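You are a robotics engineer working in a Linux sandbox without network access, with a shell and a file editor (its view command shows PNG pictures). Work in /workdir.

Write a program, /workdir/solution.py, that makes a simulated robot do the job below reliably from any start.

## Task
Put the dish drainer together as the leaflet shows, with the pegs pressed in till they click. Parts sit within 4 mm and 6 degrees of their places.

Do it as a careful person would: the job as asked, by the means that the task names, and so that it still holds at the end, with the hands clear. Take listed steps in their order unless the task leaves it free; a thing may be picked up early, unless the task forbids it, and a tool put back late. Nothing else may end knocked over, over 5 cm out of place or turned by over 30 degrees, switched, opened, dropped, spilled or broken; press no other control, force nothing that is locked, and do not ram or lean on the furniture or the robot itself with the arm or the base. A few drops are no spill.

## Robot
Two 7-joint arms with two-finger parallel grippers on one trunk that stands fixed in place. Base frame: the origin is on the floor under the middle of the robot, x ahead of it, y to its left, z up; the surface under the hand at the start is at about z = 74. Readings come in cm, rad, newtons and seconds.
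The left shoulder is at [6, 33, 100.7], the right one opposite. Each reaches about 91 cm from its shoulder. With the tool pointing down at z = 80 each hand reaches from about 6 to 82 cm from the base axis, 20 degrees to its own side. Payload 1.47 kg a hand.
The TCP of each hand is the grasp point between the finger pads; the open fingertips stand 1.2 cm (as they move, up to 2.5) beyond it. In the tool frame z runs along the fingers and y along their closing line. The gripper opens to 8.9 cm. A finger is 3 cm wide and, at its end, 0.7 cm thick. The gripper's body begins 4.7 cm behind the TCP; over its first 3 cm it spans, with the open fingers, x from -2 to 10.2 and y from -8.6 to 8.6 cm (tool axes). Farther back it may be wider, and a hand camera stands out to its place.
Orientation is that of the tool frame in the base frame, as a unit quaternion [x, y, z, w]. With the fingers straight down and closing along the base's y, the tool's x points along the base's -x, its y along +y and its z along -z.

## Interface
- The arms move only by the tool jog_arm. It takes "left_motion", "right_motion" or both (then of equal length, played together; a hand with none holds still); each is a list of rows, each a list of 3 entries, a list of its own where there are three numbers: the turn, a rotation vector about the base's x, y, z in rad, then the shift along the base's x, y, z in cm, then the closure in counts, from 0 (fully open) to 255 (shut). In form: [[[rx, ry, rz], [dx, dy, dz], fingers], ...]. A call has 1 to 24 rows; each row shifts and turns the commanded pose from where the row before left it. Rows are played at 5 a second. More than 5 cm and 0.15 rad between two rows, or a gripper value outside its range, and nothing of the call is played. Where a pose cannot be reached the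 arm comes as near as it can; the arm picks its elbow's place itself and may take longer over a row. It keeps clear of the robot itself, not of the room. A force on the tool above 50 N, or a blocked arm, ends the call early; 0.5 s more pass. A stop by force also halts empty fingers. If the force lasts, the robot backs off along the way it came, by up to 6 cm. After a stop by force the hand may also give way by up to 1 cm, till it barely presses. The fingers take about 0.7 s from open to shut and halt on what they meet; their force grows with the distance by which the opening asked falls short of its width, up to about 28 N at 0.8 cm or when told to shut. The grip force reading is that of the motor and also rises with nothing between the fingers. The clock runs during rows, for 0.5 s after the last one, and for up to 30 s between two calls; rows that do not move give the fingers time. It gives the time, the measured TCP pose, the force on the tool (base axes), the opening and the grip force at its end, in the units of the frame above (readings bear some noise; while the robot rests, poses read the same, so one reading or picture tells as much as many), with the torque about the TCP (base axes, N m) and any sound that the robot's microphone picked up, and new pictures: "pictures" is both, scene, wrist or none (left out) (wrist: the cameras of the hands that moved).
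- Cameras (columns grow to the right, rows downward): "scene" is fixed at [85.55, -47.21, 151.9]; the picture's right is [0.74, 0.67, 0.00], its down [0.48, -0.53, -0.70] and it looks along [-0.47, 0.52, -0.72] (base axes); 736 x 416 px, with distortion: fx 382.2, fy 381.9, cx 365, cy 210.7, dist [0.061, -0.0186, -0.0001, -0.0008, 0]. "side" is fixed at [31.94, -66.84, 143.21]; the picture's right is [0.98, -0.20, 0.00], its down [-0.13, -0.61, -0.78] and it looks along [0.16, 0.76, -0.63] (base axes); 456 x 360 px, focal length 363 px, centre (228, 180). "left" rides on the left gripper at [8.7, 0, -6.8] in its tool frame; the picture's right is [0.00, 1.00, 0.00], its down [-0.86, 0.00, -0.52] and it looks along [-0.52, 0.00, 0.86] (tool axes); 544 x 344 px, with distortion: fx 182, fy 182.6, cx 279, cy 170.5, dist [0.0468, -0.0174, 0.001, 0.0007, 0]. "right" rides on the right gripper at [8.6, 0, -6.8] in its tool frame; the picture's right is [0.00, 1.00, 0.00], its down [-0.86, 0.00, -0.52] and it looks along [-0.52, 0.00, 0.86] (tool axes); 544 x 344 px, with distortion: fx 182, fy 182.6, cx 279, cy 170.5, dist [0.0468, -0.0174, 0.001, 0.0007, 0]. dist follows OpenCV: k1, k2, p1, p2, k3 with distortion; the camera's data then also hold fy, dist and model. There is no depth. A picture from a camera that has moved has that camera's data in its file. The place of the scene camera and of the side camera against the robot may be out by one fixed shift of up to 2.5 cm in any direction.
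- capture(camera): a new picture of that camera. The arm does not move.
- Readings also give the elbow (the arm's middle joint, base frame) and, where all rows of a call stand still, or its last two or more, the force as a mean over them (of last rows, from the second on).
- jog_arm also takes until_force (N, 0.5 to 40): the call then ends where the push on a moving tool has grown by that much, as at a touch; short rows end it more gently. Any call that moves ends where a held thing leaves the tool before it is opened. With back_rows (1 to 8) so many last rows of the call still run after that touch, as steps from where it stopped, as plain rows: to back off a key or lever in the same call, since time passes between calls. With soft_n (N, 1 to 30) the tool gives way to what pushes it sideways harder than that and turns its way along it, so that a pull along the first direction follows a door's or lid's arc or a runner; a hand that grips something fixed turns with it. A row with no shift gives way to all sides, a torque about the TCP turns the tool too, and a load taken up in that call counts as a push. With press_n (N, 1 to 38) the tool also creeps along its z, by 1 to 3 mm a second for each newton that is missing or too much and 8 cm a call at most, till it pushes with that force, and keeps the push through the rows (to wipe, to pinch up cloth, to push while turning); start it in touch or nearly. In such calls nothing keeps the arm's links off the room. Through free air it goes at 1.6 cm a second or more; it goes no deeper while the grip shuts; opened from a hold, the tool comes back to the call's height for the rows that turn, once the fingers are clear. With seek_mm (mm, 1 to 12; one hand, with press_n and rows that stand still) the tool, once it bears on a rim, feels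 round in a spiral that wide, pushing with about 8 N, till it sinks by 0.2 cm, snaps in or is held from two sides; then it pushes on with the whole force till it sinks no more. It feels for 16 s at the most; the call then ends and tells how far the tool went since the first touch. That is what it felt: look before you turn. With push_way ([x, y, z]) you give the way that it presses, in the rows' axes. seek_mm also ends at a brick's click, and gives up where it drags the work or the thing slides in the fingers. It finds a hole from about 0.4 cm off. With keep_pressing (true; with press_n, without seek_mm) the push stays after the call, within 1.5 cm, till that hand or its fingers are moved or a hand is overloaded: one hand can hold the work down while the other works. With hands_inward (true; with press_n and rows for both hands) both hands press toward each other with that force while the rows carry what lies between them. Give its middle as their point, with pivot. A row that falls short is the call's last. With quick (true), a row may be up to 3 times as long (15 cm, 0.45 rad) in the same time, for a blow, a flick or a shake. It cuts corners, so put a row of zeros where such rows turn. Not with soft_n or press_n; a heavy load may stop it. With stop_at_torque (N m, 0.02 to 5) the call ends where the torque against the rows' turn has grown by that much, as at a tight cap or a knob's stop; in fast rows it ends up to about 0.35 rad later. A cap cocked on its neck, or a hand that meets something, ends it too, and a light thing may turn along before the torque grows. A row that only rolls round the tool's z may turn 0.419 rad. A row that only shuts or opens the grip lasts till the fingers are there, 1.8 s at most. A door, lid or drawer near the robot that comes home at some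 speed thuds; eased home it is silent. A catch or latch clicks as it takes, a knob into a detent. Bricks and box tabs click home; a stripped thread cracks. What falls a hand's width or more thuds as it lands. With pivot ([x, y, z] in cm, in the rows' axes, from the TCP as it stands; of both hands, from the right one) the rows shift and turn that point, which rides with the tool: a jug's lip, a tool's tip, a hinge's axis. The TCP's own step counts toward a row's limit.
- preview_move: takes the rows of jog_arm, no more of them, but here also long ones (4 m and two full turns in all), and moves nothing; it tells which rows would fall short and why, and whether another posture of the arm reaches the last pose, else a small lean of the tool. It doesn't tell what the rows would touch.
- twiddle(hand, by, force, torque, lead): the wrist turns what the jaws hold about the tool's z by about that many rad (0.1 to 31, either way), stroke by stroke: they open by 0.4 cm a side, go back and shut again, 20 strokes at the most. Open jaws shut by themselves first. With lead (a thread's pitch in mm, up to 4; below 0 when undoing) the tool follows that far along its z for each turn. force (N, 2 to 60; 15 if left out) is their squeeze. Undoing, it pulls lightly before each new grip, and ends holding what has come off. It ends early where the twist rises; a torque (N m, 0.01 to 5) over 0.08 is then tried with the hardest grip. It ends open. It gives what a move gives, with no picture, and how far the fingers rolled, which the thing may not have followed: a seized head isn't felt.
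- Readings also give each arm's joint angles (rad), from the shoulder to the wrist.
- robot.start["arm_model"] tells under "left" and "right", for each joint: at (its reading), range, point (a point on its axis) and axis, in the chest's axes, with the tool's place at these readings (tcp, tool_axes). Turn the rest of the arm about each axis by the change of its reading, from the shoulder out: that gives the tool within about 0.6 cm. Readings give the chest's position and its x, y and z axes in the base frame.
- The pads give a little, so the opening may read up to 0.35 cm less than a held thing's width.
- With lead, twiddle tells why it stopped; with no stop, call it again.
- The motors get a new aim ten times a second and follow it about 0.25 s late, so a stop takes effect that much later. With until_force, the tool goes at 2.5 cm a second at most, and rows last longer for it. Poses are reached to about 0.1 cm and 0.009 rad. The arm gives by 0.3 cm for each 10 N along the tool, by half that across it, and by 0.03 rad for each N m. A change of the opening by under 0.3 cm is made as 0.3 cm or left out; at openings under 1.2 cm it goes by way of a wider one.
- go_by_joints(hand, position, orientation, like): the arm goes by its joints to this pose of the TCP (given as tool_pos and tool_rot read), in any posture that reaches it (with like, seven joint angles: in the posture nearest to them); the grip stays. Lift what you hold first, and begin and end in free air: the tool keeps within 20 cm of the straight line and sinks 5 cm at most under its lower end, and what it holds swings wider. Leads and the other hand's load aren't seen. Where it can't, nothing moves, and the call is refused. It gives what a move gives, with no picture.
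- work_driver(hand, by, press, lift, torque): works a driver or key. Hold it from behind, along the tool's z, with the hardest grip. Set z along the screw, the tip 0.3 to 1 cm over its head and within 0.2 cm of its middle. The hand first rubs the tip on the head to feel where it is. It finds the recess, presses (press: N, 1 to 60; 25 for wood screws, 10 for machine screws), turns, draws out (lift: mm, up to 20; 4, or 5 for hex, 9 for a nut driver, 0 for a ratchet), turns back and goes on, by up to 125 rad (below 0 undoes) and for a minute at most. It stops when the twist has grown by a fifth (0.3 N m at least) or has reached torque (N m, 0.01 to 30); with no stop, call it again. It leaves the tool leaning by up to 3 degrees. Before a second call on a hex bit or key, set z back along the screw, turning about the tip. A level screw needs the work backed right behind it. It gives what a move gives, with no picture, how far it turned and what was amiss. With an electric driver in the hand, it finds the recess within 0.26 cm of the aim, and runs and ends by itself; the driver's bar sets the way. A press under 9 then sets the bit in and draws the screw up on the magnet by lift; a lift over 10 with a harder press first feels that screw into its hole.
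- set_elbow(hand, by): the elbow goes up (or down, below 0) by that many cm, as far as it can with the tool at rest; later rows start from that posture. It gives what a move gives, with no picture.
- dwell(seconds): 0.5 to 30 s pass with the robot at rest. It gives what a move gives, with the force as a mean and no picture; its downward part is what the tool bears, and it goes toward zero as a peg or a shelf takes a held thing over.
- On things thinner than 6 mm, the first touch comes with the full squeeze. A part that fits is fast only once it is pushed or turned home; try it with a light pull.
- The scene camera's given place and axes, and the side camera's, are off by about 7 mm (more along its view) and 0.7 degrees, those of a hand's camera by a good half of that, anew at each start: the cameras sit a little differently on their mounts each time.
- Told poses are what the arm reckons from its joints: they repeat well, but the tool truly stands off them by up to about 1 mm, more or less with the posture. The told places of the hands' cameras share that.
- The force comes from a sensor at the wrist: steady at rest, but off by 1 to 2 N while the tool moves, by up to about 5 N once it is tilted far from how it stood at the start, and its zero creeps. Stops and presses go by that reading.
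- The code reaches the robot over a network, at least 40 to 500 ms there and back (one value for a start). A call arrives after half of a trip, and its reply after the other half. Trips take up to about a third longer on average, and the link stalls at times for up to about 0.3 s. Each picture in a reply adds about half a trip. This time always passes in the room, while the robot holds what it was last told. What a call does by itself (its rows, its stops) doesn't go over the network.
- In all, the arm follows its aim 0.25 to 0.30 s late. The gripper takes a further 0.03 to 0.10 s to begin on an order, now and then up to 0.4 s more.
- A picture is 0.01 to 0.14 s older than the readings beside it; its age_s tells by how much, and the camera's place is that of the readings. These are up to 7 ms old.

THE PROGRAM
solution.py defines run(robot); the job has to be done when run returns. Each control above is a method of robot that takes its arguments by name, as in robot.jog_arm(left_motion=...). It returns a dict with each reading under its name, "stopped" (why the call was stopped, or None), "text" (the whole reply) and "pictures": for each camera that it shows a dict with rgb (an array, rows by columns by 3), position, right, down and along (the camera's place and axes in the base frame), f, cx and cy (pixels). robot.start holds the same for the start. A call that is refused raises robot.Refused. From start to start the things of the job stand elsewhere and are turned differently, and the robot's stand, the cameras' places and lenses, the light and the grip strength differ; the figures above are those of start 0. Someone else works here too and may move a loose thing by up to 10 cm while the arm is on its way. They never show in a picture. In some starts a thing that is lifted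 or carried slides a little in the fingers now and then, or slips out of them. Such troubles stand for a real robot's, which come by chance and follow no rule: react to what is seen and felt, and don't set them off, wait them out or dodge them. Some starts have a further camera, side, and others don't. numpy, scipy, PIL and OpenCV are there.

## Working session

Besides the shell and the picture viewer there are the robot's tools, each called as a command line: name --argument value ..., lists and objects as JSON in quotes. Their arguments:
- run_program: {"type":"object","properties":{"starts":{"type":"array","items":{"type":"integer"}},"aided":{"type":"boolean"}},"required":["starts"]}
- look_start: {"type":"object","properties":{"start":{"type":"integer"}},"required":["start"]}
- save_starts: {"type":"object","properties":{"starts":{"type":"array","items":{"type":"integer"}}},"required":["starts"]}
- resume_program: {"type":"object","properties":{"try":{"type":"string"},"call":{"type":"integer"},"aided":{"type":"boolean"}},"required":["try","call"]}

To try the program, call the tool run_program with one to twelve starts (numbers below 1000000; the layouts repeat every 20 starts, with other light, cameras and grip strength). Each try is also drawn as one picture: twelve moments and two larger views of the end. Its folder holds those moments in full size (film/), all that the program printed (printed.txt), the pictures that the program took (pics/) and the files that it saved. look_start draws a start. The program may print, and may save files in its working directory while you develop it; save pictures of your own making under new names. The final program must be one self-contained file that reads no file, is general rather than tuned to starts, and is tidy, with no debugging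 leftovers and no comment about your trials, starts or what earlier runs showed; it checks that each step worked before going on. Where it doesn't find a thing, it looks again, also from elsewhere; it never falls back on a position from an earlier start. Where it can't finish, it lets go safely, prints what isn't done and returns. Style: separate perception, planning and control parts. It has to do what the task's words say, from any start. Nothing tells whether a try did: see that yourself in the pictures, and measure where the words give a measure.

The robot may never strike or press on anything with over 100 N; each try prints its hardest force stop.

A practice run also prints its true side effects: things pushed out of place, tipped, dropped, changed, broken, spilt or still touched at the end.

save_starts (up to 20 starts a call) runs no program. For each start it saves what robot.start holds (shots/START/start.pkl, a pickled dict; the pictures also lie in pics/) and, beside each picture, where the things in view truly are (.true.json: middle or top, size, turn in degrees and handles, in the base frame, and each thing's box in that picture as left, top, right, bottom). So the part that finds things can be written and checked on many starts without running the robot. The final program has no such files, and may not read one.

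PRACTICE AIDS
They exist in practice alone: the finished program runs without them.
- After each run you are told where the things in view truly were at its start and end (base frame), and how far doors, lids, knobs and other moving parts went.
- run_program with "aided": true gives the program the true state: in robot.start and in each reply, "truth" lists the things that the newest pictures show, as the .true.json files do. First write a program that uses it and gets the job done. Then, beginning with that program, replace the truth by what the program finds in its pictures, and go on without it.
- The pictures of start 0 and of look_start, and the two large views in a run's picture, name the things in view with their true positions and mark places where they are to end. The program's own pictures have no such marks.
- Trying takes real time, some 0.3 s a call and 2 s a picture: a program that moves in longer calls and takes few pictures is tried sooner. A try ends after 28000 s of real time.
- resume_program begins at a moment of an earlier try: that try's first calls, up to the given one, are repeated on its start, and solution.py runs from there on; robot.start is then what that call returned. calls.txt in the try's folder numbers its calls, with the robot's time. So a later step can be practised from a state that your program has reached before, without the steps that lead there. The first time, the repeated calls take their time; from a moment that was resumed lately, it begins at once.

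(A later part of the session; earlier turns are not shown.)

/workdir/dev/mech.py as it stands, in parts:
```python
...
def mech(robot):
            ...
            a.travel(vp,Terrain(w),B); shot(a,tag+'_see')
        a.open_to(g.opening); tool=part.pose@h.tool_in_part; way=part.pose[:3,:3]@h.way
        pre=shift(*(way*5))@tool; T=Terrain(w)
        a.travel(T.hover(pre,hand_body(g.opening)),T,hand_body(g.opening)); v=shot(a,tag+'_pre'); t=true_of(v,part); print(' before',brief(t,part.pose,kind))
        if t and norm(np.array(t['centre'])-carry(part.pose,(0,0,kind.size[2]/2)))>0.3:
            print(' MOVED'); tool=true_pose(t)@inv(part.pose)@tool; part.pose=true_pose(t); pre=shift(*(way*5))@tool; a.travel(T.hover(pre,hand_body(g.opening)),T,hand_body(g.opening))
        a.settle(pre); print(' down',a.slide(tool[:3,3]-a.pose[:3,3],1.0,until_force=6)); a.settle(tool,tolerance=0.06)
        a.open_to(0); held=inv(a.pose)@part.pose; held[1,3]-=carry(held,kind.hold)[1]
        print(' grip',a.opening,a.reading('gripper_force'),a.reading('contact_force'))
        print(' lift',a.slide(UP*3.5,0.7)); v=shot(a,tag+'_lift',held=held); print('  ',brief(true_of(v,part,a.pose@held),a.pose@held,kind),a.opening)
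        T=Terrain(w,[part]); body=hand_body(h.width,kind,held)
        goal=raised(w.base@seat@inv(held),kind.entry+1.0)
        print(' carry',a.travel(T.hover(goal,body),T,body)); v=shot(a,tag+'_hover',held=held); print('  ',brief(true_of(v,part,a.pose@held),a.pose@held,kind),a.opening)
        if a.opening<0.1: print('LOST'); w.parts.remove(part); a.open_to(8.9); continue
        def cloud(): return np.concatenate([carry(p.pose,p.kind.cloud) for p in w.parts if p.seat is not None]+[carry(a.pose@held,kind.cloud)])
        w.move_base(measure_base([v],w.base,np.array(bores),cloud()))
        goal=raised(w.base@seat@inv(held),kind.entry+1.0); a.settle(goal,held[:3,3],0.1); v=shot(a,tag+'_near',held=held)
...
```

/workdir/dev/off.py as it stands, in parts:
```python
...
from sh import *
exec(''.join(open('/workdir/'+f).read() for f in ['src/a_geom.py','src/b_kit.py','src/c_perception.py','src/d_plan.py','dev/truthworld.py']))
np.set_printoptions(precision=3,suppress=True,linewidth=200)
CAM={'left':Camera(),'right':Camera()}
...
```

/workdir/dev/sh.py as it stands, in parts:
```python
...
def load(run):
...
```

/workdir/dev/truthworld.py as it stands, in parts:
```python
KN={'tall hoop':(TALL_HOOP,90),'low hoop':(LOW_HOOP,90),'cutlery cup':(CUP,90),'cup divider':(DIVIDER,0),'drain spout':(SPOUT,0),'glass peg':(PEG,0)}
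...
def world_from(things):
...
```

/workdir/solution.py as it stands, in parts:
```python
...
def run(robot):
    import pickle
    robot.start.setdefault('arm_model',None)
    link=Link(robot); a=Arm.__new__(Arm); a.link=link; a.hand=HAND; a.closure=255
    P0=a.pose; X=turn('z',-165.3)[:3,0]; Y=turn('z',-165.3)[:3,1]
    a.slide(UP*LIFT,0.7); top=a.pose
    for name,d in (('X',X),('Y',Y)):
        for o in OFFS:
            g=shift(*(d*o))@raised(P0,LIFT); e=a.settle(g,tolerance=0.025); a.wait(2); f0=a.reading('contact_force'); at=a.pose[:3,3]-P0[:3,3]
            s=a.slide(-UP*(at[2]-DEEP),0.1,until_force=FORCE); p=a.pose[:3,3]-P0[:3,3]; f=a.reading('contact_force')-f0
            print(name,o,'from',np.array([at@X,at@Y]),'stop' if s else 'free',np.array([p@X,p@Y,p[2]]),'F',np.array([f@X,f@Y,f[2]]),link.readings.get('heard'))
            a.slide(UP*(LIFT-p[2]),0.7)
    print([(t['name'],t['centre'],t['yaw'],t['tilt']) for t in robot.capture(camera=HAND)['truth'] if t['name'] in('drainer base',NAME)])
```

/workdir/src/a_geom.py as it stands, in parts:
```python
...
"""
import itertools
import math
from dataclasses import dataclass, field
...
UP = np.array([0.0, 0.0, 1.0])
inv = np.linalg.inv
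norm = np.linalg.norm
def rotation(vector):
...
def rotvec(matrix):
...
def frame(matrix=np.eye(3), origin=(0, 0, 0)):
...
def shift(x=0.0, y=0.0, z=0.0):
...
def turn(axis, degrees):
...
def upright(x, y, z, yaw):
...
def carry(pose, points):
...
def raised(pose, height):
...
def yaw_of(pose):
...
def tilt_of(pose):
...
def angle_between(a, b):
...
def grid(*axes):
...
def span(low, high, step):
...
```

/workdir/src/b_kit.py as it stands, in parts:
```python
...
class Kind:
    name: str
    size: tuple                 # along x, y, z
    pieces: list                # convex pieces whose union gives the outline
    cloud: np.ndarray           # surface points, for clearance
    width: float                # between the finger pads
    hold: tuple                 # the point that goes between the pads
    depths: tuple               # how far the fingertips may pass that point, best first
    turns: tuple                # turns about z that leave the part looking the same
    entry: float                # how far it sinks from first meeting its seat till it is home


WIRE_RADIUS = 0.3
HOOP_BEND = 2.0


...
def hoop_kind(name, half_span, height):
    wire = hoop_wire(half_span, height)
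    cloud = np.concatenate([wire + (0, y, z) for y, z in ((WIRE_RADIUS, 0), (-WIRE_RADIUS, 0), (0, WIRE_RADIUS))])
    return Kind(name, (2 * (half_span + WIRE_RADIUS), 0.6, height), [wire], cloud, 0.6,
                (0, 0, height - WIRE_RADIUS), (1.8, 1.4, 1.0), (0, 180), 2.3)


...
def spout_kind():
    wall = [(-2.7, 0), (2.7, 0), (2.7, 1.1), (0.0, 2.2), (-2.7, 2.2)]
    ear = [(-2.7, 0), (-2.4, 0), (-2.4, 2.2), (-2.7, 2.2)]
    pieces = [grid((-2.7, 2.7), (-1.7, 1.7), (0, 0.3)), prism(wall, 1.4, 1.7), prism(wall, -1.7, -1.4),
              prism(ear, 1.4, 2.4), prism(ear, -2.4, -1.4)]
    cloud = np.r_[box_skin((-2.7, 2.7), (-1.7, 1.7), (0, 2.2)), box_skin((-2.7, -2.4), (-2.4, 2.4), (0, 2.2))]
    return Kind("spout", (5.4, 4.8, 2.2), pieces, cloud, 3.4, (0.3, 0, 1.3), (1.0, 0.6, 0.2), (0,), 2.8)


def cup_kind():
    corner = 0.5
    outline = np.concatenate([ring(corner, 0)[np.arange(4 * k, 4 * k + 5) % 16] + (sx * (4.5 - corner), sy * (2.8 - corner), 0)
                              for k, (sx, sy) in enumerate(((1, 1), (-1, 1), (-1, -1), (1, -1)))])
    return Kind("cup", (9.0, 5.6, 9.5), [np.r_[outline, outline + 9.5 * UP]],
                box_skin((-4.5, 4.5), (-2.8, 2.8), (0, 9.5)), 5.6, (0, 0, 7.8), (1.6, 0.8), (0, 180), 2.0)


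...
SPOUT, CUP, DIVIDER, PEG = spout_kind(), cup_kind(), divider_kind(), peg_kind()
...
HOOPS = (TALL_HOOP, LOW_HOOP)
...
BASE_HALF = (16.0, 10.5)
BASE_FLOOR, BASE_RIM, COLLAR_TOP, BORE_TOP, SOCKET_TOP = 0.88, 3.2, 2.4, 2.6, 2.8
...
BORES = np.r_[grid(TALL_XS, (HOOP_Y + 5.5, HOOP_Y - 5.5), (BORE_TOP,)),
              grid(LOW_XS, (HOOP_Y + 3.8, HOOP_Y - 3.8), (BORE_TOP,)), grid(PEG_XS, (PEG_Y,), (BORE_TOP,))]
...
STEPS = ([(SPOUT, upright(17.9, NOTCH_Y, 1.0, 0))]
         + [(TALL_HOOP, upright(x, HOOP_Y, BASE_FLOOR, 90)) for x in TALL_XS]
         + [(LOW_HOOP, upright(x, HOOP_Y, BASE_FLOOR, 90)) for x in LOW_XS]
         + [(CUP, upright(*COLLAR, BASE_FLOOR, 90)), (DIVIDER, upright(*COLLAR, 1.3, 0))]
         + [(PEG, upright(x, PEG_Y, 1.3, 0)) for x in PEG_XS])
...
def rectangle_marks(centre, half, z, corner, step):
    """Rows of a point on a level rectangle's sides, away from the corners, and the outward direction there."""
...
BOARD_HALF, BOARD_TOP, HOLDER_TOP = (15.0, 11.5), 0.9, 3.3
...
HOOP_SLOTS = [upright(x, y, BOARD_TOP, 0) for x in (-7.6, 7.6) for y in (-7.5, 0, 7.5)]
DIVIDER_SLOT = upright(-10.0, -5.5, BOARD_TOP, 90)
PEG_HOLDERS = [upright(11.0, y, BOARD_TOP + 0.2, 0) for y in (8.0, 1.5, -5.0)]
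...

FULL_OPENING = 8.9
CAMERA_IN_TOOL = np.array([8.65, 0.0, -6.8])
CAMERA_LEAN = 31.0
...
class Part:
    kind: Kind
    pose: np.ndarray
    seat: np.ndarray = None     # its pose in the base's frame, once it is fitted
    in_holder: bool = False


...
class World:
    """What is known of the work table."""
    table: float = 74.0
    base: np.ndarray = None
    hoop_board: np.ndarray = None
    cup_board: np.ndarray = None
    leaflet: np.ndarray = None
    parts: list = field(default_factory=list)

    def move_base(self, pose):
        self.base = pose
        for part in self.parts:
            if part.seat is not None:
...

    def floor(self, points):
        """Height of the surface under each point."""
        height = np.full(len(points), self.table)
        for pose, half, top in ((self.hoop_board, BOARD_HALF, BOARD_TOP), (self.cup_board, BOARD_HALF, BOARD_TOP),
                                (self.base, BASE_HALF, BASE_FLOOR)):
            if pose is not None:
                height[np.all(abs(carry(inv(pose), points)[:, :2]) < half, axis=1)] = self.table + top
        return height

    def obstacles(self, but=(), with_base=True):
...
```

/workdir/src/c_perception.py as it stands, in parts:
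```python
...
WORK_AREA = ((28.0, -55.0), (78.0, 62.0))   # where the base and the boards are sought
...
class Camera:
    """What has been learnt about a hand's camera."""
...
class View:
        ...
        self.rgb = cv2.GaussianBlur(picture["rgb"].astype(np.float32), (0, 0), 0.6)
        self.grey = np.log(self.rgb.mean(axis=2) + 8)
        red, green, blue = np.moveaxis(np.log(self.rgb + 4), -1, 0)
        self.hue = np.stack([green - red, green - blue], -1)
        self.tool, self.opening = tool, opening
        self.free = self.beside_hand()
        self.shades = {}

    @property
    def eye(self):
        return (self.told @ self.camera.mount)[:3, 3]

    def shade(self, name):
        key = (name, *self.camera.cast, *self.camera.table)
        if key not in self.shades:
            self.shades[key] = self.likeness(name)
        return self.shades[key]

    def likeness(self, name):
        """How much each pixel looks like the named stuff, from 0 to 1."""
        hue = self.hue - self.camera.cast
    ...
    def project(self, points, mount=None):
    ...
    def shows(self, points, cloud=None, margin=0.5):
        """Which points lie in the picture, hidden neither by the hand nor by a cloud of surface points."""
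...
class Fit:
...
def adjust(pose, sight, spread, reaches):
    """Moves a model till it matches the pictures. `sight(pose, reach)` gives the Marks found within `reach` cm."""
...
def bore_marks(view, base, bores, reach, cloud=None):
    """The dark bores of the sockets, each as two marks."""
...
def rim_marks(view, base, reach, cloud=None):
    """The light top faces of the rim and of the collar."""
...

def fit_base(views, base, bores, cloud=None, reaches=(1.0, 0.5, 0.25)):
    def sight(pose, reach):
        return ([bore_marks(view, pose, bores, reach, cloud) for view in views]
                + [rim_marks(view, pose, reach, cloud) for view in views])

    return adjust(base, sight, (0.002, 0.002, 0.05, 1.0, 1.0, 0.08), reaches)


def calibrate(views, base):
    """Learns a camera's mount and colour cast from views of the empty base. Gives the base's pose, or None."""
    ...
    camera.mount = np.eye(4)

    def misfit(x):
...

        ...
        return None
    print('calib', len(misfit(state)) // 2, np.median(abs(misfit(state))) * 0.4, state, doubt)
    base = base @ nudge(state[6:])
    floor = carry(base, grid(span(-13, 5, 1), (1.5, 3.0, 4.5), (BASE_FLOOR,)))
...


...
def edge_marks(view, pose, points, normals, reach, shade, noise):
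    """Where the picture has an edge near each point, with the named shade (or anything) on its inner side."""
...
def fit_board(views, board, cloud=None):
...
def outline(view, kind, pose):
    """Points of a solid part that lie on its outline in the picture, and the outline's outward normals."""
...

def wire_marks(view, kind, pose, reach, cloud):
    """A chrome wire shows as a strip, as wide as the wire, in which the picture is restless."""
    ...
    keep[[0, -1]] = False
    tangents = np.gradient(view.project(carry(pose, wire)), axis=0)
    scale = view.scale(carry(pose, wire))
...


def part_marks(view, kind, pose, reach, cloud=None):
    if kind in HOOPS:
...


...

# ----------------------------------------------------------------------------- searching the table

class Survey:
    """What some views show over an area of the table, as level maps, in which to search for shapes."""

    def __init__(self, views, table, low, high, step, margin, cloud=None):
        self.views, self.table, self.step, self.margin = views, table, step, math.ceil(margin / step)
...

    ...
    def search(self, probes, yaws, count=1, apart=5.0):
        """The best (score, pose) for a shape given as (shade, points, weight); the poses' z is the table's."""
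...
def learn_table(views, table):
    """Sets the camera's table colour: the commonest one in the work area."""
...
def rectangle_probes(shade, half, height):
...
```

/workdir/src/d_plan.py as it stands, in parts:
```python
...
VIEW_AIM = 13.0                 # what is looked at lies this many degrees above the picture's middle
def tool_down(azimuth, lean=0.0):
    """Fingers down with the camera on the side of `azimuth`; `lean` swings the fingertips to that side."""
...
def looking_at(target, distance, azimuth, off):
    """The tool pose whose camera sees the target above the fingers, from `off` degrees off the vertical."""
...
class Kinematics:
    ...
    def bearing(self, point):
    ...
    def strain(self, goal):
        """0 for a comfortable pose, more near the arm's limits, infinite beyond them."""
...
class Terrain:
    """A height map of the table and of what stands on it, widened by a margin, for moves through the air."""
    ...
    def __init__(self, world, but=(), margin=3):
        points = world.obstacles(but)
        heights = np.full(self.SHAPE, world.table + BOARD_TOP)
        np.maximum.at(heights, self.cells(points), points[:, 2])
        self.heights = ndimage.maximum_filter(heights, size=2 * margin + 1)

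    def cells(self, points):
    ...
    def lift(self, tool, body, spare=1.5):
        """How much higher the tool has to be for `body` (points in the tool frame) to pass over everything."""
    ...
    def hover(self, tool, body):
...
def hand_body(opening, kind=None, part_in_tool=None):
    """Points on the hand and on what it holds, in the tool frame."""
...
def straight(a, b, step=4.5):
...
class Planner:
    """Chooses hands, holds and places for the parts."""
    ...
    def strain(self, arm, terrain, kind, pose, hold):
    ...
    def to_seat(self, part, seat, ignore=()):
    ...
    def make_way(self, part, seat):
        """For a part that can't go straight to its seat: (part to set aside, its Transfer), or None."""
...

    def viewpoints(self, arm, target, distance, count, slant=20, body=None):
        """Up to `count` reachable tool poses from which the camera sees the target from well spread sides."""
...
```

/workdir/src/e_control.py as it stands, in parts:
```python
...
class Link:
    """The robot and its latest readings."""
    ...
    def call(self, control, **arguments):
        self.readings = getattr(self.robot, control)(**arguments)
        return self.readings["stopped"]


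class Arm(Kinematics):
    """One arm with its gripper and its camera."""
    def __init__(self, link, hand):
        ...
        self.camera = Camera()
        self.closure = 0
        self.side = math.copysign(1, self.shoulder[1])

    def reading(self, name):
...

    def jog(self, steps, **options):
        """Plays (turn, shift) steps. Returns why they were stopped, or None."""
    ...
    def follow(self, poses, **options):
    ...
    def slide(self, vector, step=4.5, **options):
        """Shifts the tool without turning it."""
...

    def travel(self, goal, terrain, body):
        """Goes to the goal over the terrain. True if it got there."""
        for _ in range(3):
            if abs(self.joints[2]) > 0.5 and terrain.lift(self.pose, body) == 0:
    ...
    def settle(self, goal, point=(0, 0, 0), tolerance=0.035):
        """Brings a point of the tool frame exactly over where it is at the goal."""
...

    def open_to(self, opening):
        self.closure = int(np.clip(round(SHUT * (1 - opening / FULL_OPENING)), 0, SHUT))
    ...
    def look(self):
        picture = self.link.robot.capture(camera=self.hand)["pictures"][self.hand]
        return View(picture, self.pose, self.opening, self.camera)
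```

View /tmp/a.png

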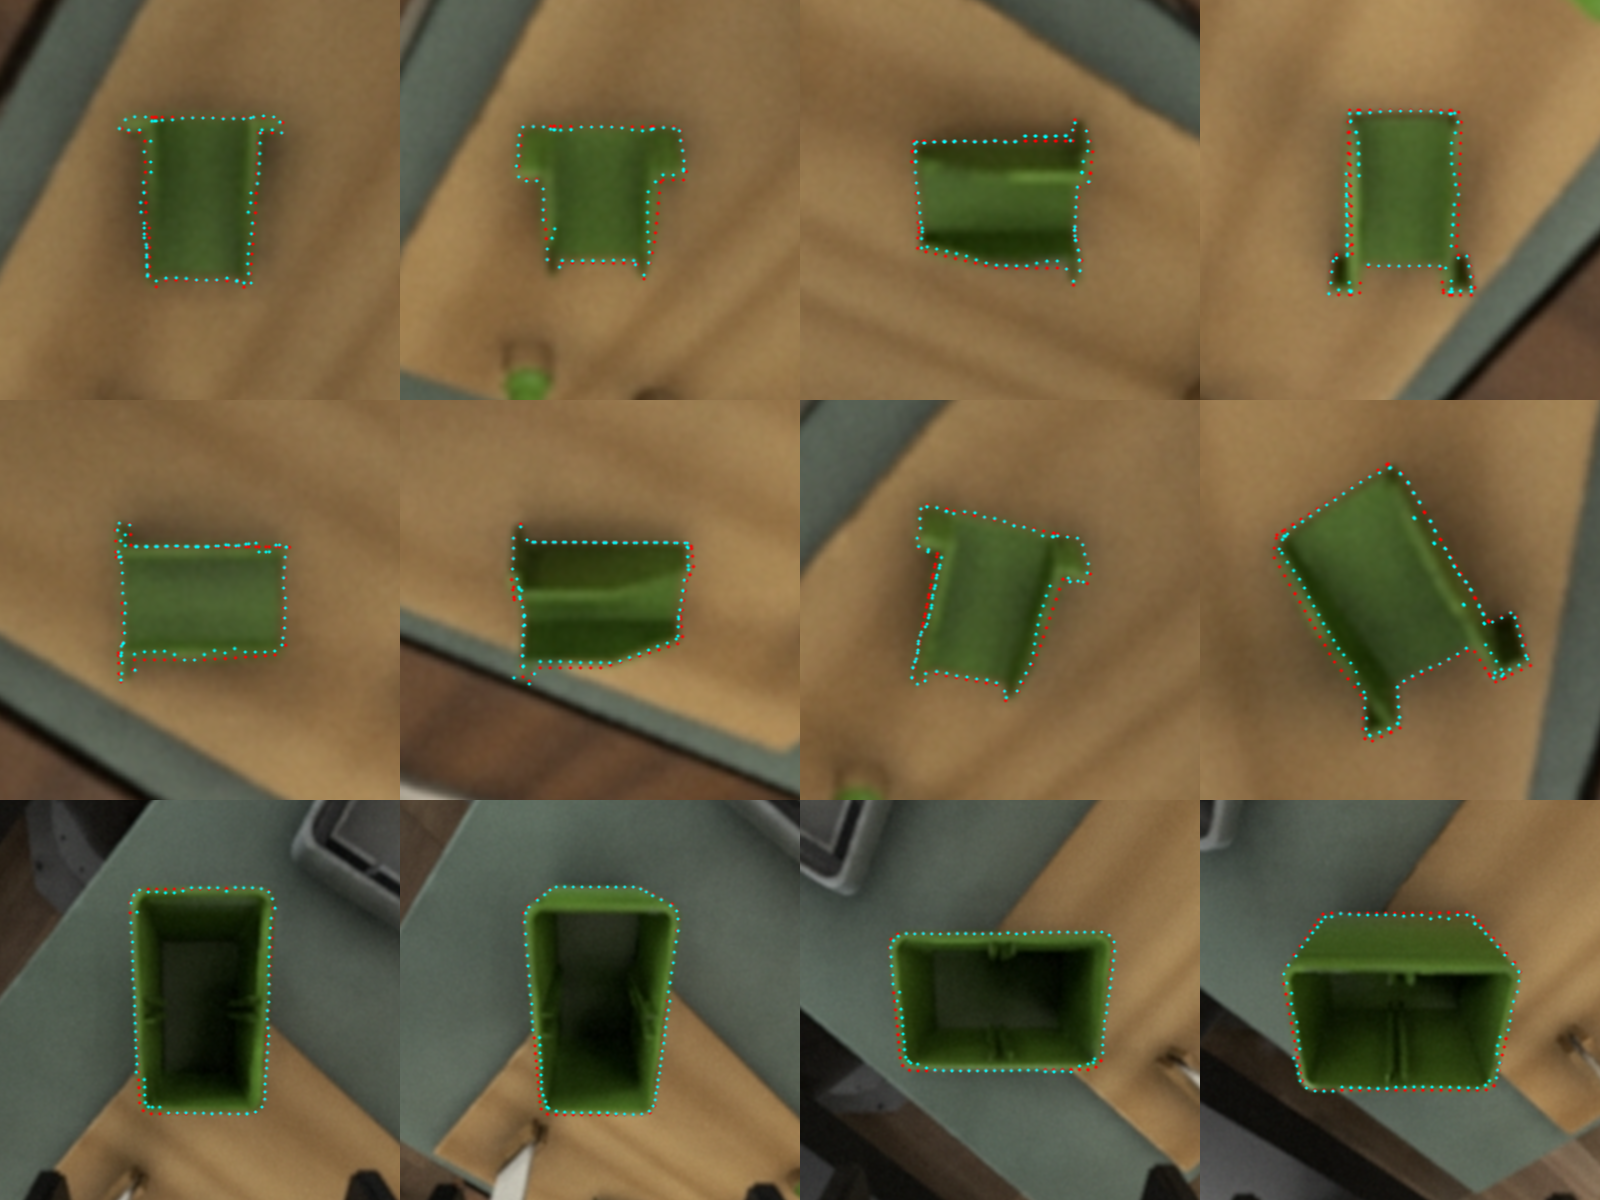

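```bash
cd /workdir; python3 - <<'E'
s=open('src/a_geom.py').read()
s=s.replace("import itertools\n","import copy\nimport itertools\n")
open('src/a_geom.py','w').write(s)
s=open('src/b_kit.py').read()
s=s.replace("(0, 180), 2.3)","(0, 180), 1.9)").replace("(0,), 2.8)","(0,), 2.3)").replace("(0, 180), 2.0)","(0, 180), 1.6)")
s=s.replace("""    table: float = 74.0
""","""    table: float = 74.0
    unknown: float = LEAFLET_HEIGHT     # how high things that haven't been found yet may stand
""").replace("FULL_OPENING = 8.9\n","LEAFLET_HEIGHT, PARTS_HEIGHT = 27.0, 12.6\n\nFULL_OPENING = 8.9\n")
s=s.replace("""    in_holder: bool = False
""","""    holder: np.ndarray = None   # where it stands on its board, for the parts that have a holder there
""").replace("""    entry: float                # how far it sinks from first meeting its seat till it is home
""","""    entry: float                # how far it sinks from first meeting its seat till it is home

    @property
    def middle(self):
        return np.array([0, 0, self.size[2] / 2])
""").replace("""    def floor(self, points):""","""    def loose(self, *kinds):
        return [part for part in self.parts if part.seat is None and part.kind in kinds]

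    def free_bores(self):
        feet = [carry(part.seat, foot) for part in self.parts if part.seat is not None and part.kind in (PEG, *HOOPS)
                for foot in (part.kind.pieces[0][0], part.kind.pieces[0][-1])]
        return [k for k, bore in enumerate(BORES) if all(norm((foot - bore)[:2]) > 1 for foot in feet)]

    def floor(self, points):""")
open('src/b_kit.py','w').write(s)

s=open('src/c_perception.py').read()
s=s.replace("""    print('calib', len(misfit(state)) // 2, np.median(abs(misfit(state))) * 0.4, state, doubt)
""","""    dbg('calib', len(misfit(state)) // 2, np.median(abs(misfit(state))) * 0.4, state, doubt[:6], doubt[11])  #DBG
""")
a=s.index('def wire_marks'); b=s.index('    tangents = np.gradient(view.project(carry(pose, wire))')
s=s[:a]+'''def wire_marks(view, kind, pose, reach, cloud, above):
    """A chrome wire shows as a strip, as wide as the wire, in which the picture is restless."""
    wire = kind.pieces[0]
    keep = view.shows(carry(pose, wire), cloud, 0.6) & (wire[:, 2] > above)
'''+s[b:]
a=s.index('def part_marks'); b=s.index('# ----------------------------------------------------------------------------- searching')
s=s[:a]+'''def part_marks(view, kind, pose, reach, cloud=None, above=-1.0):
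    """Marks on a part, leaving out its foot up to the height `above`."""
    if kind in HOOPS:
        return wire_marks(view, kind, pose, reach, cloud, max(above, 0.1))
    points, normals = outline(view, kind, pose)
    seen = view.shows(carry(pose, points), cloud, 0.4) & (points[:, 2] > above)
    return edge_marks(view, pose, points[seen], normals[seen], reach, None if kind is DIVIDER else "green", 1.0)


def fit_part(views, kind, pose, pivot, spread, reaches, cloud=None, above=-1.0):
    """Fits a part's pose. `spread` is how far it may turn about, and shift along, the axes of the frame `pivot` in it."""
    def sight(pivot_pose, reach):
        marks = [part_marks(view, kind, pivot_pose @ inv(pivot), reach, cloud, above) for view in views]
        for mark in marks:
            mark.points = carry(inv(pivot), mark.points)
        return marks

    fit = adjust(pose @ pivot, sight, spread, reaches)
    fit.pose = fit.pose @ inv(pivot)
    return fit


def fit_upright(views, kind, pose, cloud, reaches=(0.5, 0.25)):
    """Fits a part that stands in its holder or its seat, where it can lean a little."""
    above = {PEG: 1.7, DIVIDER: 3.0}.get(kind, kind.size[2] - 2.6 if kind in HOOPS else 0.2)
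    spread = (0.015, 0.015 if kind is PEG else 0.003, 0.001 if kind is PEG else 0.006, 0.08, 0.08, 0.03)
    return fit_part(views, kind, pose, np.eye(4), spread, reaches, cloud, above)


def fit_free(views, world, kind, pose, cloud, reaches=(1.2, 0.6, 0.3)):
    """Fits a part that rests freely, flat on one surface or tipped over an edge."""
    pivot = shift(*kind.middle)
    fit = fit_part(views, kind, pose, pivot, (0.1, 0.1, 0.2, 0.8, 0.8, 0.5), reaches, cloud)
    floor = world.floor(carry(fit.pose, kind.cloud[kind.cloud[:, 2] == 0] * 0.9))
    if tilt_of(fit.pose) < 4 and abs(fit.pose[2, 3] - floor.max()) < 0.35:
        x, y, _ = carry(fit.pose, kind.middle)
        flat = fit_part(views, kind, upright(x, y, floor.max(), yaw_of(fit.pose)), pivot, (0.001, 0.001, 0.1, 0.5, 0.5, 0.01), (0.3, 0.2), cloud)
        if flat.share > 0.85 * fit.share:
            return flat
    return fit


def fit_in_hand(views, kind, held, slack=1.0):
    """Fits a part's pose in the tool frame. Between the pads it can slide and turn, but hardly otherwise."""
    views = [view.in_tool_frame() for view in views]
    pivot = frame(held[:3, :3].T, kind.hold)
    spread = (0.012 * slack if kind in HOOPS else 0.003, 0.012 * slack, 0.003, 0.06 * slack, 0.05, 0.05 * slack)
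    return fit_part(views, kind, held, pivot, spread, (0.25, 0.2) if slack == 1 else (1.5, 1.0, 0.6, 0.3, 0.2))


'''+s[b:]
s=s.replace('''    def shade(self, name):
''','''    def in_tool_frame(self):
        view = copy.copy(self)
        view.told, view.tool = inv(self.tool) @ self.told, np.eye(4)
        return view

    def shade(self, name):
''').replace("low, high, step, margin, cloud=None):","low, high, step, margin):")
s+='''
def find_rectangles(survey, shade, half, height, count):
    found = survey.search(rectangle_probes(shade, half, height), range(-90, 90, 3), count, apart=18)
    dbg('rect', shade, [(round(score, 2), pose[:2, 3], round(yaw_of(pose))) for score, pose in found])  #DBG
    return [pose for score, pose in found if score > 0.75]


def find_leaflet(views, table):
    """The pose of the leaflet's foot, or None."""
    def rows(lengths, across):
        return np.array([(0.59 * s, y, 0.81 * s) for s in lengths for y in across])

    probes = [("paper", rows((1.2, 3.7, 7.4, 12.3), span(-20, 20, 2)), 1.0), ("paper", rows((1.2, 3.7, 7.4, 12.3), (-23, 23)), -0.3),
              ("paper", grid((-1.5,), span(-20, 20, 2), (0,)), -0.5), ("paper", rows((1.2,), span(-20, 20, 2)), 0.5)]
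    (score, pose), = Survey(views, table, (45, -40), (95, 45), 1.0, 25).search(probes, range(-45, 46, 3))
    dbg('leaflet', score, pose[:2, 3], yaw_of(pose))  #DBG
    return pose if score > 0.8 else None


def orient_base(views, pose):
    """The base's pose from that of its rectangle: its bores tell which way round it stands."""
    fits = [adjust(pose @ turn("z", angle), lambda at, reach: [bore_marks(view, at, range(len(BORES)), reach) for view in views],
                   (0.002, 0.002, 0.05, 1.0, 1.0, 0.3), (1.5, 1.0, 0.6)) for angle in (0, 180)]
    dbg('orient', [(fit.matched, fit.sought) for fit in fits])  #DBG
    return max(fits, key=lambda fit: fit.matched).pose


def parts_in_holders(views, world, board, kinds, holders):
    """The parts that stand in the given holders of a board."""
    parts = []
    for holder in holders:
        fits = {kind: fit_upright(views, kind, board @ holder, None, (0.25,)) for kind in kinds}
        kind = max(fits, key=lambda kind: fits[kind].share)
        dbg(' holder', [(k.name, f.matched, f.sought) for k, f in fits.items()], (inv(board @ holder) @ fits[kind].pose)[:3, 3])  #DBG
        if fits[kind].share > 0.5 and fits[kind].matched > 15:
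            parts.append(Part(kind, fits[kind].pose, holder=board @ holder))
    return parts


def find_free(views, world, kind, centre, radius):
    """The cup or the spout where it stands within `radius` of `centre`: a Fit, or None."""
    half = np.array(kind.size[:2]) / 2 if kind is CUP else np.array([2.7, 1.7])
    heights = (2.0, 4.0, 6.0, 8.0) if kind is CUP else (1.0, 2.0)

    def band(offset):
        return np.concatenate([rectangle_marks((0, 0), half + offset, z, 0.3, 1.2)[:, 0] for z in heights])

    survey = Survey(views, world.table, centre - radius, centre + radius, 0.5, 9)
    known = [part for part in world.parts if part.kind is not kind]
    cloud, fits = world.obstacles([part for part in world.parts if part not in known]), []
    for score, pose in survey.search([("green", band(-0.5), 1.0), ("green", band(1.3), -0.7)], range(0, 180, 10), 6, apart=3):
        taken = any(norm(carry(part.pose, part.kind.middle)[:2] - pose[:2, 3]) < part.kind.size[1] / 2 + 1.2 for part in known)
        if score > 0.2 and not taken and len(fits) < 4:
            pose[2, 3] = world.floor(pose[None, :3, 3])[0]
            fits += [fit_free(views, world, kind, pose @ turn("z", angle), cloud, (1.6, 1.2, 0.8, 0.5, 0.3))
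                     for angle in ((0,) if kind is CUP else (0, 180))]
            dbg(' free', kind.name, round(score, 2), pose[:2, 3], [(f.matched, f.sought, round(tilt_of(f.pose))) for f in fits[-2:]])  #DBG
    fits = [fit for fit in fits if fit.share > 0.5 and fit.matched > 40]
    return max(fits, key=lambda fit: fit.share, default=None)

'''
open('src/c_perception.py','w').write(s)

s=open('src/d_plan.py').read()
s=s.replace("""        heights = np.full(self.SHAPE, world.table + BOARD_TOP)
""","""        heights = np.full(self.SHAPE, world.table + max(BOARD_TOP, world.unknown))
        if world.base is not None and world.unknown <= PARTS_HEIGHT:
            heights[self.cells(carry(world.base, grid(span(-16, 16, 0.5), span(-10.5, 10.5, 0.5), (0,))))] = world.table + BASE_RIM
""")
a=s.index("    def viewpoints")
s=s[:a]+'''
def viewpoint(arm, terrain, body, target, distance, side, slant):
    """A reachable tool pose from which the camera sees the target from about that side, or None."""
    for off in (slant, slant - 12, slant + 12, slant - 24, slant - 36, slant - 48):
        for extra in (0, 3, 6, 10):
            tool = looking_at(target, distance + extra, arm.bearing(target) + side, off)
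            if terrain.lift(tool, body) == 0:
                if arm.strain(tool) < 0.8:
                    return tool
                break
    return None


def viewpoints(arm, terrain, body, targets, distance, count, slants, sides=range(-135, 136, 15)):
    """Up to `count` viewpoints on well spread sides; they take turns at the targets and the slants."""
    sides = [side for side in sides if viewpoint(arm, terrain, body, targets[0], distance, side, slants[0]) is not None]
    picks = sorted(set(np.rint(np.linspace(0, len(sides) - 1, count)).astype(int))) if sides else []
    poses = [viewpoint(arm, terrain, body, targets[n % len(targets)], distance, sides[k], slants[n % len(slants)])
             for n, k in enumerate(picks)]
    return [pose for pose in poses if pose is not None]

'''
open('src/d_plan.py','w').write(s)

s=open('src/e_control.py').read()
s=s.replace("""        self.closure = 0
""","""        self.closure = 0
        self.part, self.held = None, None       # what the hand holds, and its pose in the tool frame
""").replace('''    def jog(self''','''    @property
    def body(self):
        return hand_body(self.opening, self.part and self.part.kind, self.held)

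    def jog(self''').replace('''    def travel(self, goal, terrain, body):
        """Goes to the goal over the terrain. True if it got there."""
''','''    def travel(self, goal, terrain):
        """Goes to the goal over the terrain. True if it got there."""
        body = self.body
''').replace('''        return self.readings["stopped"]
''','''        dbg_call(self, control, arguments)  #DBG
        return self.readings["stopped"]
''').replace('''        picture = self.link.robot.capture(camera=self.hand)["pictures"][self.hand]
''','''        picture = self.link.robot.capture(camera=self.hand)["pictures"][self.hand]
        dbg_shot(self, picture)  #DBG
''').replace('''    def open_to(self''','''    def feel_down(self, depth, force=3.0, step=0.2):
        """Sinks by `depth`, or till the tool meets something. True if it met something."""
        return self.slide(-depth * UP, step, until_force=force) is not None

    def open_to(self''')
open('src/e_control.py','w').write(s)
E
cat > src/f_job.py <<'E'
# ========================================================================================= the job

class Trouble(Exception):
    """A step didn't work out; the text says how."""


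class Lookout:
    """Takes the hands' cameras to where they can see, and keeps the world up to date."""
    OVERVIEWS = [[((50, 33), 0, -10), ((58, 3), 0, -20), ((48, 20), -90, -5)],
                 [((45, 45), 20, 0), ((48, 8), -45, -10), ((66, 18), 0, -25)]]

    def __init__(self, world, arms):
        self.world, self.arms = world, arms
        self.active = None

    def terrain(self):
        return Terrain(self.world, [arm.part for arm in self.arms.values()])

    def park(self, arm):
        arm.travel(shift(24, 52 * arm.side, self.world.table + 34) @ tool_down(45 * arm.side), self.terrain())

    def go(self, arm, goal):
        """Moves one arm, after the other has made room."""
        if self.active is not arm:
            for other in self.arms.values():
                if other is not arm:
                    self.park(other)
            self.active = arm
        return arm.travel(goal, self.terrain())

    def tour(self, arm, poses):
        if poses and angle_between(arm.pose, poses[-1]) < angle_between(arm.pose, poses[0]):
            poses = poses[::-1]
        views = []
        for pose in poses:
            self.go(arm, pose)
            views.append(arm.look())
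        return views

    def around(self, arm, targets, distance, count, slants=(20,), **options):
        return self.tour(arm, viewpoints(arm, self.terrain(), arm.body, targets, distance, count, slants, **options))

    def overview(self, arm, spots):
        terrain = self.terrain()
        poses = [looking_at((x, y * arm.side, self.world.table), 46, azimuth * arm.side, off) for (x, y), azimuth, off in spots]
        return self.tour(arm, [terrain.hover(pose, arm.body) for pose in poses])

    def nearest(self, pose):
        return min(self.arms.values(), key=lambda arm: norm(arm.shoulder[:2] - pose[:2, 3]))

    def survey(self):
        """Finds the base, the boards, the leaflet and the parts, and calibrates the cameras."""
        world, views = self.world, []
        for spots in self.OVERVIEWS:
            tag('over')  #DBG
            for arm in self.arms.values():
                views += self.overview(arm, spots)
                learn_table([view for view in views if view.camera is arm.camera], world.table)
            survey = Survey(views, world.table, *WORK_AREA, 1.0, 22)
            bases, boards = find_rectangles(survey, "base", BASE_HALF, 2, 1), find_rectangles(survey, "wood", BOARD_HALF, 1, 2)
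            world.leaflet = find_leaflet(views, world.table)
            if bases and len(boards) == 2 and world.leaflet is not None:
                break
        if not bases or len(boards) < 2:
            raise Trouble("the base and the two boards weren't all found")
        world.base, world.unknown = bases[0], PARTS_HEIGHT
        for arm in list(self.arms.values())[::-1]:
            self.calibrate(arm)
            for board in boards:
                if self.nearest(board) is arm:
                    self.inspect_board(arm, board)
        world.unknown = 0
        dbg_world(world)  #DBG

    def calibrate(self, arm):
        world, views = self.world, []
        for count in (7, 5):
            tag('calib')  #DBG
            views += self.around(arm, carry(world.base, [(5, 0, 2), (-5, 0, 2)]), 22, count, (20, 45, -8))
            base = calibrate(views, orient_base(views, world.base))
            if base is not None:
                world.base = upright(*base[:2, 3], world.table, yaw_of(base))
                return
        raise Trouble(f"the {arm.hand} camera couldn't be calibrated on the base")

    def inspect_board(self, arm, board):
        """Measures a board, tells which of the two it is, and finds its parts."""
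        world = self.world
        tag('board')  #DBG
        views = self.around(arm, [carry(board, (0, 0, 3))], 32, 5, (15, 25))
        fit = fit_board(views, board)
        dbg('board', fit.matched, fit.sought, fit.pose[:3, 3], yaw_of(fit.pose))  #DBG
        board = upright(*fit.pose[:2, 3], world.table, yaw_of(fit.pose))
        for pose in (board, board @ turn("z", 180)):
            pegs = parts_in_holders(views, world, pose, [PEG], PEG_HOLDERS)
            if len(pegs) > 1:
                world.cup_board = pose
                world.parts += pegs + parts_in_holders(views, world, pose, [DIVIDER], [DIVIDER_SLOT])
                for kind in (CUP, SPOUT):
                    fit = find_free(views, world, kind, pose[:2, 3], 27)
                    world.parts += [Part(kind, fit.pose)] if fit else []
                return
        world.hoop_board = board
        world.parts += parts_in_holders(views, world, board, HOOPS, HOOP_SLOTS)

    def measure_part(self, part, views):
        """Updates a loose part's pose from close views."""
        cloud = self.world.obstacles([part])
        if part.holder is None:
            fit = fit_free(views, self.world, part.kind, part.pose, cloud)
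        else:
            fit = fit_upright(views, part.kind, part.pose, np.concatenate([carry(other.pose, other.kind.cloud) for other in self.world.parts if other is not part]))
        dbg_part(' part', part, fit)  #DBG
        if fit.share < 0.45 or fit.matched < 12:
            raise Trouble(f"the {part.kind.name} isn't where it was")
        part.pose = fit.pose

    def measure_base(self, arm, views):
        world = self.world
        clouds = [carry(part.pose, part.kind.cloud) for part in world.parts if part is not arm.part]
        fit = fit_base(views, world.base, world.free_bores(), np.concatenate(clouds), arm.part and carry(arm.held, arm.part.kind.cloud))
        dbg(' base', fit.matched, fit.sought, (inv(world.base) @ fit.pose)[:3, 3], round(yaw_of(inv(world.base) @ fit.pose), 2), fit.doubt[2:], dbg_base(fit.pose))  #DBG
        if fit.share < 0.45 or fit.matched < 15:
            raise Trouble("the base isn't where it was")
        world.move_base(upright(*fit.pose[:2, 3], world.table, yaw_of(fit.pose)))

    def measure_load(self, arm, views):
        """Updates how the part sits in the hand."""
        kind = arm.part.kind
        fit, slid = fit_in_hand(views, kind, arm.held), fit_in_hand(views, kind, arm.held, slack=10)
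        dbg_held(arm, fit, slid)  #DBG
        if slid.matched > 1.25 * fit.matched + 3:
            fit = slid
        arm.held = fit.pose


class Job:
    """Fits the parts one by one, checking each."""
    PECKS = [(0, 0)] + [(r * math.cos(a), r * math.sin(a)) for r, count in ((0.14, 4), (0.27, 8))
                        for a in np.arange(count) * 2 * math.pi / count]

    def __init__(self, robot):
        self.link = Link(robot)
        self.arms = {hand: Arm(self.link, hand) for hand in ("left", "right")}
        self.world = World()
        self.planner = Planner(self.world, self.arms)
        self.lookout = Lookout(self.world, self.arms)

    def run(self):
        self.lookout.survey()
        for kind, seat in STEPS:
            for _ in range(2):
                try:
                    self.fit(kind, seat)
                    break
                except Trouble as trouble:
                    print(trouble)
                    for arm in self.arms.values():
                        if arm.part:
                            self.world.parts.remove(arm.part)
                            self.let_go(arm, 6.5, UP)
                    dbg_lost(self)  #DBG
        tag('end')  #DBG
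        self.lookout.around(self.arms["right"], [carry(self.world.base, (0, 0, 4))], 30, 3)
        self.lookout.park(self.lookout.active)

    def fit(self, kind, seat):
        for _ in range(3):
            plans = [(self.planner.to_seat(part, seat), part) for part in self.world.loose(kind)]
            if not plans:
                raise Trouble(f"no {kind.name} was found")
            if any(plan for plan, _ in plans):
                plan, part = min((entry for entry in plans if entry[0]), key=lambda entry: entry[0].cost)
                seat = inv(self.world.base) @ plan.target
                self.take(part, plan)
                self.insert(self.arms[plan.hand], plan.hold, seat)
                return
            way_out = self.planner.make_way(plans[0][1], seat)
            if way_out is None:
                break
            self.take(*way_out)
            self.put_down(self.arms[way_out[1].hand], way_out[1].hold, way_out[1].target)
        raise Trouble(f"the {kind.name} can't be brought to its place")

    def take(self, part, plan):
        arm, hold, kind, lookout = self.arms[plan.hand], plan.hold, part.kind, self.lookout
        dbg_step(self, part, plan)  #DBG
        views = []
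        if kind in (CUP, SPOUT, DIVIDER):
            tag('see')  #DBG
            views = lookout.around(arm, [carry(part.pose, kind.middle)], 17, 3, (30,))
            lookout.measure_part(part, views)

        def before(distance):
            return shift(*(distance * part.pose[:3, :3] @ hold.way)) @ part.pose @ hold.tool_in_part

        terrain, body = lookout.terrain(), hand_body(plan.opening)
        clear = next((distance for distance in range(4, 20) if terrain.lift(before(distance), body) == 0), 20)
        if not lookout.go(arm, before(clear)):
            raise Trouble(f"the hand didn't get to the {kind.name}")
        arm.open_to(plan.opening)
        tag('pre')  #DBG
        views.append(arm.look())
        lookout.measure_part(part, views)
        arm.settle(before(clear), tolerance=0.15)
        if arm.slide(before(0)[:3, 3] - arm.pose[:3, 3], 0.6, until_force=4):
            arm.follow(straight(arm.pose, before(clear)))
            raise Trouble(f"the hand met something on its way to the {kind.name}")
        tag('at')  #DBG
        views.append(arm.look())
        lookout.measure_part(part, views)
        arm.settle(before(0), tolerance=0.06)
        arm.open_to(0)
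        dbg(' grip', arm.opening, arm.reading('gripper_force'), arm.reading('contact_force'))  #DBG
        if abs(arm.opening - hold.width) > 0.22:
            self.let_go(arm, plan.opening, part.pose[:3, :3] @ hold.way)
            raise Trouble(f"the fingers missed the {kind.name}")
        arm.part, arm.held = part, gripped(kind, inv(hold.tool_in_part), inv(arm.pose) @ part.pose)
        arm.slide(3.5 * UP, 0.7)
        self.check_hold(arm, hold)
        tag('lift')  #DBG
        lookout.measure_load(arm, [arm.look()])

    def check_hold(self, arm, hold):
        if arm.opening < hold.width - 0.22:
            raise Trouble(f"the {arm.part.kind.name} slipped out of the fingers")

    def let_go(self, arm, opening, way):
        arm.open_to(opening)
        arm.part = None
        arm.slide(5 * way, 1.0)

    def put_down(self, arm, hold, target):
        part = arm.part
        self.lookout.go(arm, raised(target @ inv(arm.held), 1.0))
        self.check_hold(arm, hold)
        arm.feel_down(2.5)
        part.pose = target
        self.let_go(arm, hold.release, UP)

    def insert(self, arm, hold, seat):
        world, lookout, part, kind = self.world, self.lookout, arm.part, arm.part.kind

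        def home():
            return world.base @ seat @ inv(arm.held)

        def height():
            return (arm.pose @ arm.held)[2, 3] - (world.base @ seat)[2, 3]

        tag('hover')  #DBG
        views = lookout.tour(arm, [view_of_base(arm, lookout.terrain(), arm.body, world.base, home())])
        self.check_hold(arm, hold)
        lookout.measure_base(arm, views)
        lookout.measure_load(arm, views)
        lookout.go(arm, raised(home(), kind.entry + 1.5))
        self.check_hold(arm, hold)
        tag('near')  #DBG
        views.append(arm.look())
        lookout.measure_base(arm, views)
        lookout.measure_load(arm, views[1:])
        for offset in self.PECKS:
            arm.settle(shift(*(world.base[:2, :2] @ offset)) @ raised(home(), kind.entry + 0.5), arm.held[:3, 3])
            arm.feel_down(min(height() + 0.5, 2.9))
            if kind.entry - 2 > height() > 0.3 or kind is DIVIDER and height() < kind.entry - 1.5:
                arm.feel_down(height() + 0.5, step=0.4)
            dbg_in(self, arm, seat, offset)  #DBG
            if 0.25 < height() < kind.entry - 0.15 and not (kind is PEG and height() < 0.8):
                arm.feel_down(height() + 0.3, force=8, step=0.15)
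                dbg_in(self, arm, seat, 'push')  #DBG
            if height() < (0.8 if kind is PEG else 0.25):
                break
            arm.slide((kind.entry + 0.5 - height()) * UP, 0.5)
        else:
            tag('stuck'); arm.look()  #DBG
            raise Trouble(f"the {kind.name} doesn't go into its place")
        if kind is PEG:
            for force in (8, 12, 16, 20, 25, 30):
                arm.feel_down(height() + 1.2, force=force, step=0.1)
                dbg_in(self, arm, seat, force)  #DBG
                if self.link.readings.get("heard"):
                    break
        tag('in'); arm.look()  #DBG
        part.seat = seat
        world.move_base(world.base)
        self.let_go(arm, hold.release, part.pose[:3, :3] @ hold.way)
        tag('out')  #DBG
        view = arm.look()
        dbg_part(' out', part, fit_upright([view], kind, part.pose, None))  #DBG


def run(robot):
    Job(robot).run()
E
python3 - <<'E'
s=open('/workdir/src/d_plan.py').read()
s+='''
def view_of_base(arm, terrain, body, base, tool):
    """A pose, turned like `tool` and as near the base's best view as the arm gets, from which to measure the base."""
    sight = (tool @ turn("y", VIEW_AIM - CAMERA_LEAN))[:3, 2]
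    best = carry(base, (0, 0, BASE_RIM)) - 23 * sight - carry(tool, CAMERA_IN_TOOL)
    for share in (0.7, 0.4, 0):
        pose = terrain.hover(shift(*(share * best[:2]), max(best[2], 3)) @ tool, body)
        if arm.strain(pose) < math.inf:
            return pose
    return terrain.hover(tool, body)


def gripped(kind, planned, seen):
    """A part's pose in the tool frame once the pads have centred it and turned it square to themselves."""
    matrix = rotation((0, rotvec(seen @ inv(planned))[1], 0)) @ planned[:3, :3]
    return frame(matrix, carry(seen, kind.hold) * (1, 0, 1) - matrix @ kind.hold)

'''
open('/workdir/src/d_plan.py','w').write(s)
s=open('/workdir/src/c_perception.py').read()
a=s.index('def fit_base'); b=s.index('    return adjust(base, sight')
s=s[:a]+'''def fit_base(views, base, bores, cloud, load=None, reaches=(1.0, 0.5, 0.25)):
    """Fits the base's pose. `cloud` and `load` (in the tool frame) are points on the things that may hide some of it."""
    clouds = [cloud if load is None else np.r_[cloud, carry(view.tool, load)] for view in views]

    def sight(pose, reach):
        return ([bore_marks(view, pose, bores, reach, hiding) for view, hiding in zip(views, clouds)]
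                + [rim_marks(view, pose, reach, hiding) for view, hiding in zip(views, clouds)])

'''+s[b:]
open('/workdir/src/c_perception.py','w').write(s)
E
cat > dev/hooks.py <<'E'
import pickle,traceback
np.set_printoptions(precision=2,suppress=True,linewidth=220)
D=dict(tag='',step='',shots=[],truth=[],all={},calls=0,t=0)
def dbg(*a): print(*[round(x,3) if isinstance(x,(float,np.floating)) else x for x in a])
def tag(t): D['tag']=t
def dbg_call(link,control,arguments):
    D['calls']+=1; r=link.readings; D['t']=r['time']
    if r.get('heard'): print('  HEARD',r['heard'],'call',D['calls'],D['tag'])
    if r['stopped'] and 'as much as was asked' not in r['stopped']: print('  STOP',D['calls'],r['stopped'][:230])
def dbg_shot(arm,p):
    D['calls']+=1; q={k:v for k,v in p.items() if k!='rgb'}; q['png']=cv2.imencode('.png',p['rgb'])[1].tobytes()
    D['shots'].append(dict(tag=D['step']+D['tag'],hand=arm.hand,pic=q,truth=D['truth'],tool=arm.pose,opening=arm.opening,held=arm.held if arm.part else None,kind=arm.part and arm.part.kind.name,call=D['calls']))
    if not D['step']: D.setdefault('early',[]).extend(D['truth'])
def true_of(kind,pose):
    c=[t for t in D['truth'] if t['name'] in KN and KN[t['name']][0] is kind]; mid=carry(pose,kind.middle)
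    return min(c,key=lambda t:norm(np.array(t['centre'])-mid)) if c else None
def brief(kind,pose):
    t=true_of(kind,pose)
    if t is None: return 'T-'
    d=np.array(t['centre'])-carry(pose,kind.middle); per=360 if kind is SPOUT else 180
    return f"T d={(d@pose[:3,:3]).round(2)} yaw={0 if kind is PEG else (t['yaw']+KN[t['name']][1]-yaw_of(pose)+per/2)%per-per/2:.1f} tilt={t.get('tilt')}/{tilt_of(pose):.1f}"
def dbg_base(pose):
    for t in D['truth']:
        if t['name']=='drainer base': return f"T d={(np.array(t['centre'][:2])-pose[:2,3]).round(2)} yaw={(t['yaw']-yaw_of(pose)+180)%360-180:.1f}"
    return ''
def dbg_world(w):
    D['truth']=D.get('early',[])[::-1]; print('WORLD t',D['t'],len(w.parts),'base',dbg_base(w.base))
    for p in w.parts: print('  ',p.kind.name,p.pose[:3,3],brief(p.kind,p.pose))
    if D['truth'] and w.leaflet is not None:
        t=world_from(D['truth']).leaflet; print('   leaflet',None if t is None else (inv(t)@w.leaflet)[:2,3])
def dbg_part(s,part,fit): print(s,D['tag'],fit.matched,fit.sought,carry(inv(part.pose)@fit.pose,part.kind.middle)-part.kind.middle,brief(part.kind,fit.pose))
def dbg_held(arm,*fits):
    k=arm.part.kind
    print(' held',D['tag'],round(arm.opening,2),'prior',brief(k,arm.pose@arm.held),*[f"| {f.matched}/{f.sought} {carry(inv(arm.held)@f.pose,k.middle)-k.middle} {np.degrees(rotvec(inv(arm.held)@f.pose))[:2].round(1)}" for f in fits])
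def dbg_step(job,part,plan):
    D['step']=f"{sum(p.seat is not None for p in job.world.parts)}{part.kind.name[:3]}_"
    print('==',D['step'],plan.hand,f"cost {plan.cost:.1f} lean {180-tilt_of(plan.hold.tool_in_part):.0f} t {D['t']} call {D['calls']}")
def dbg_in(job,arm,seat,what):
    print(' in',np.array(what),(inv(job.world.base@seat)@arm.pose@arm.held)[:3,3],'F',arm.reading('contact_force'),'call',D['calls'])
def dbg_lost(job):
    tag('lost'); a=job.lookout.active; job.lookout.tour(a,[Terrain(job.world).hover(raised(a.pose,8),a.body)])
    print('TRUTH',[(t['name'],t['centre'],t['yaw'],t['tilt'],t['size']) for t in D['truth'] if t['name'] in KN and all(norm(np.array(t['centre'])-carry(p.pose,p.kind.middle))>0.6 for p in job.world.parts)],dbg_base(job.world.base))
class Spy:
    def __init__(s,r): s.r=r; s.start=r.start; s.Refused=r.Refused
    def __getattr__(s,n): return getattr(s.r,n)
    def capture(s,**k):
        r=s.r.capture(**k); D['truth']=r.get('truth') or []; return r
_run=run
def run(robot):
    try: _run(Spy(robot))
    except Exception: traceback.print_exc(); print(traceback.format_exc()); raise
    finally:
        pickle.dump(D['shots'],open('shots.pkl','wb')); print('END t',D['t'],'calls',D['calls'],'pics',len(D['shots'])); print('\n'*700)
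E
cat > build.sh <<'E'
#!/bin/bash
cd /workdir
if [ "$1" = final ]; then cat src/*.py | grep -v '#DBG' > solution.py; else cat src/*.py dev/truthworld.py dev/hooks.py > solution.py; fi
python3 -c "import solution" && wc -l solution.py
E
chmod +x build.sh; ./build.sh
python3 - <<'E'
s=open('/workdir/dev/off.py').read()
s=s.replace("'dev/truthworld.py']))","'src/e_control.py','src/f_job.py','dev/truthworld.py','dev/hooks.py']))")
open('/workdir/dev/off.py','w').write(s)
E
cat > dev/t8.py <<'E'
from off import *
sh=load(int(sys.argv[1])); CAM={'left':Camera(),'right':Camera()}
class FakeArm:
    def __init__(s,h): s.hand=h; s.camera=CAM[h]; s.side=1 if h=='left' else -1; s.shoulder=np.array([6,33*s.side,100]); s.part=None; s.n=0
class L(Lookout):
    def get(s,a,t):
        D.setdefault('early',[]).extend(x for q in sh if q['tag']==t for x in q['truth']); return [view(q) for q in sh if q['tag']==t and q['hand']==a.hand]
    def overview(s,a,spots): return s.get(a,'over')
    def around(s,a,*k,**kw): return s.get(a,D['tag'])
t0=time.time(); w=World(); L(w,{h:FakeArm(h) for h in CAM}).survey(); print(time.time()-t0)
E
cd dev; python3 t8.py 6
```

```text
1637 solution.pyTraceback (most recent call last):
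  File "/workdir/dev/t8.py", line 10, in <module>
    t0=time.time(); w=World(); L(w,{h:FakeArm(h) for h in CAM}).survey(); print(time.time()-t0)
                               ~~~~~~~~~~~~~~~~~~~~~~~~~~~~~~~~~~~~~~~^^
  File "<string>", line 1335, in survey
  File "<string>", line 760, in learn_table
ValueError: need at least one array to concatenate
```

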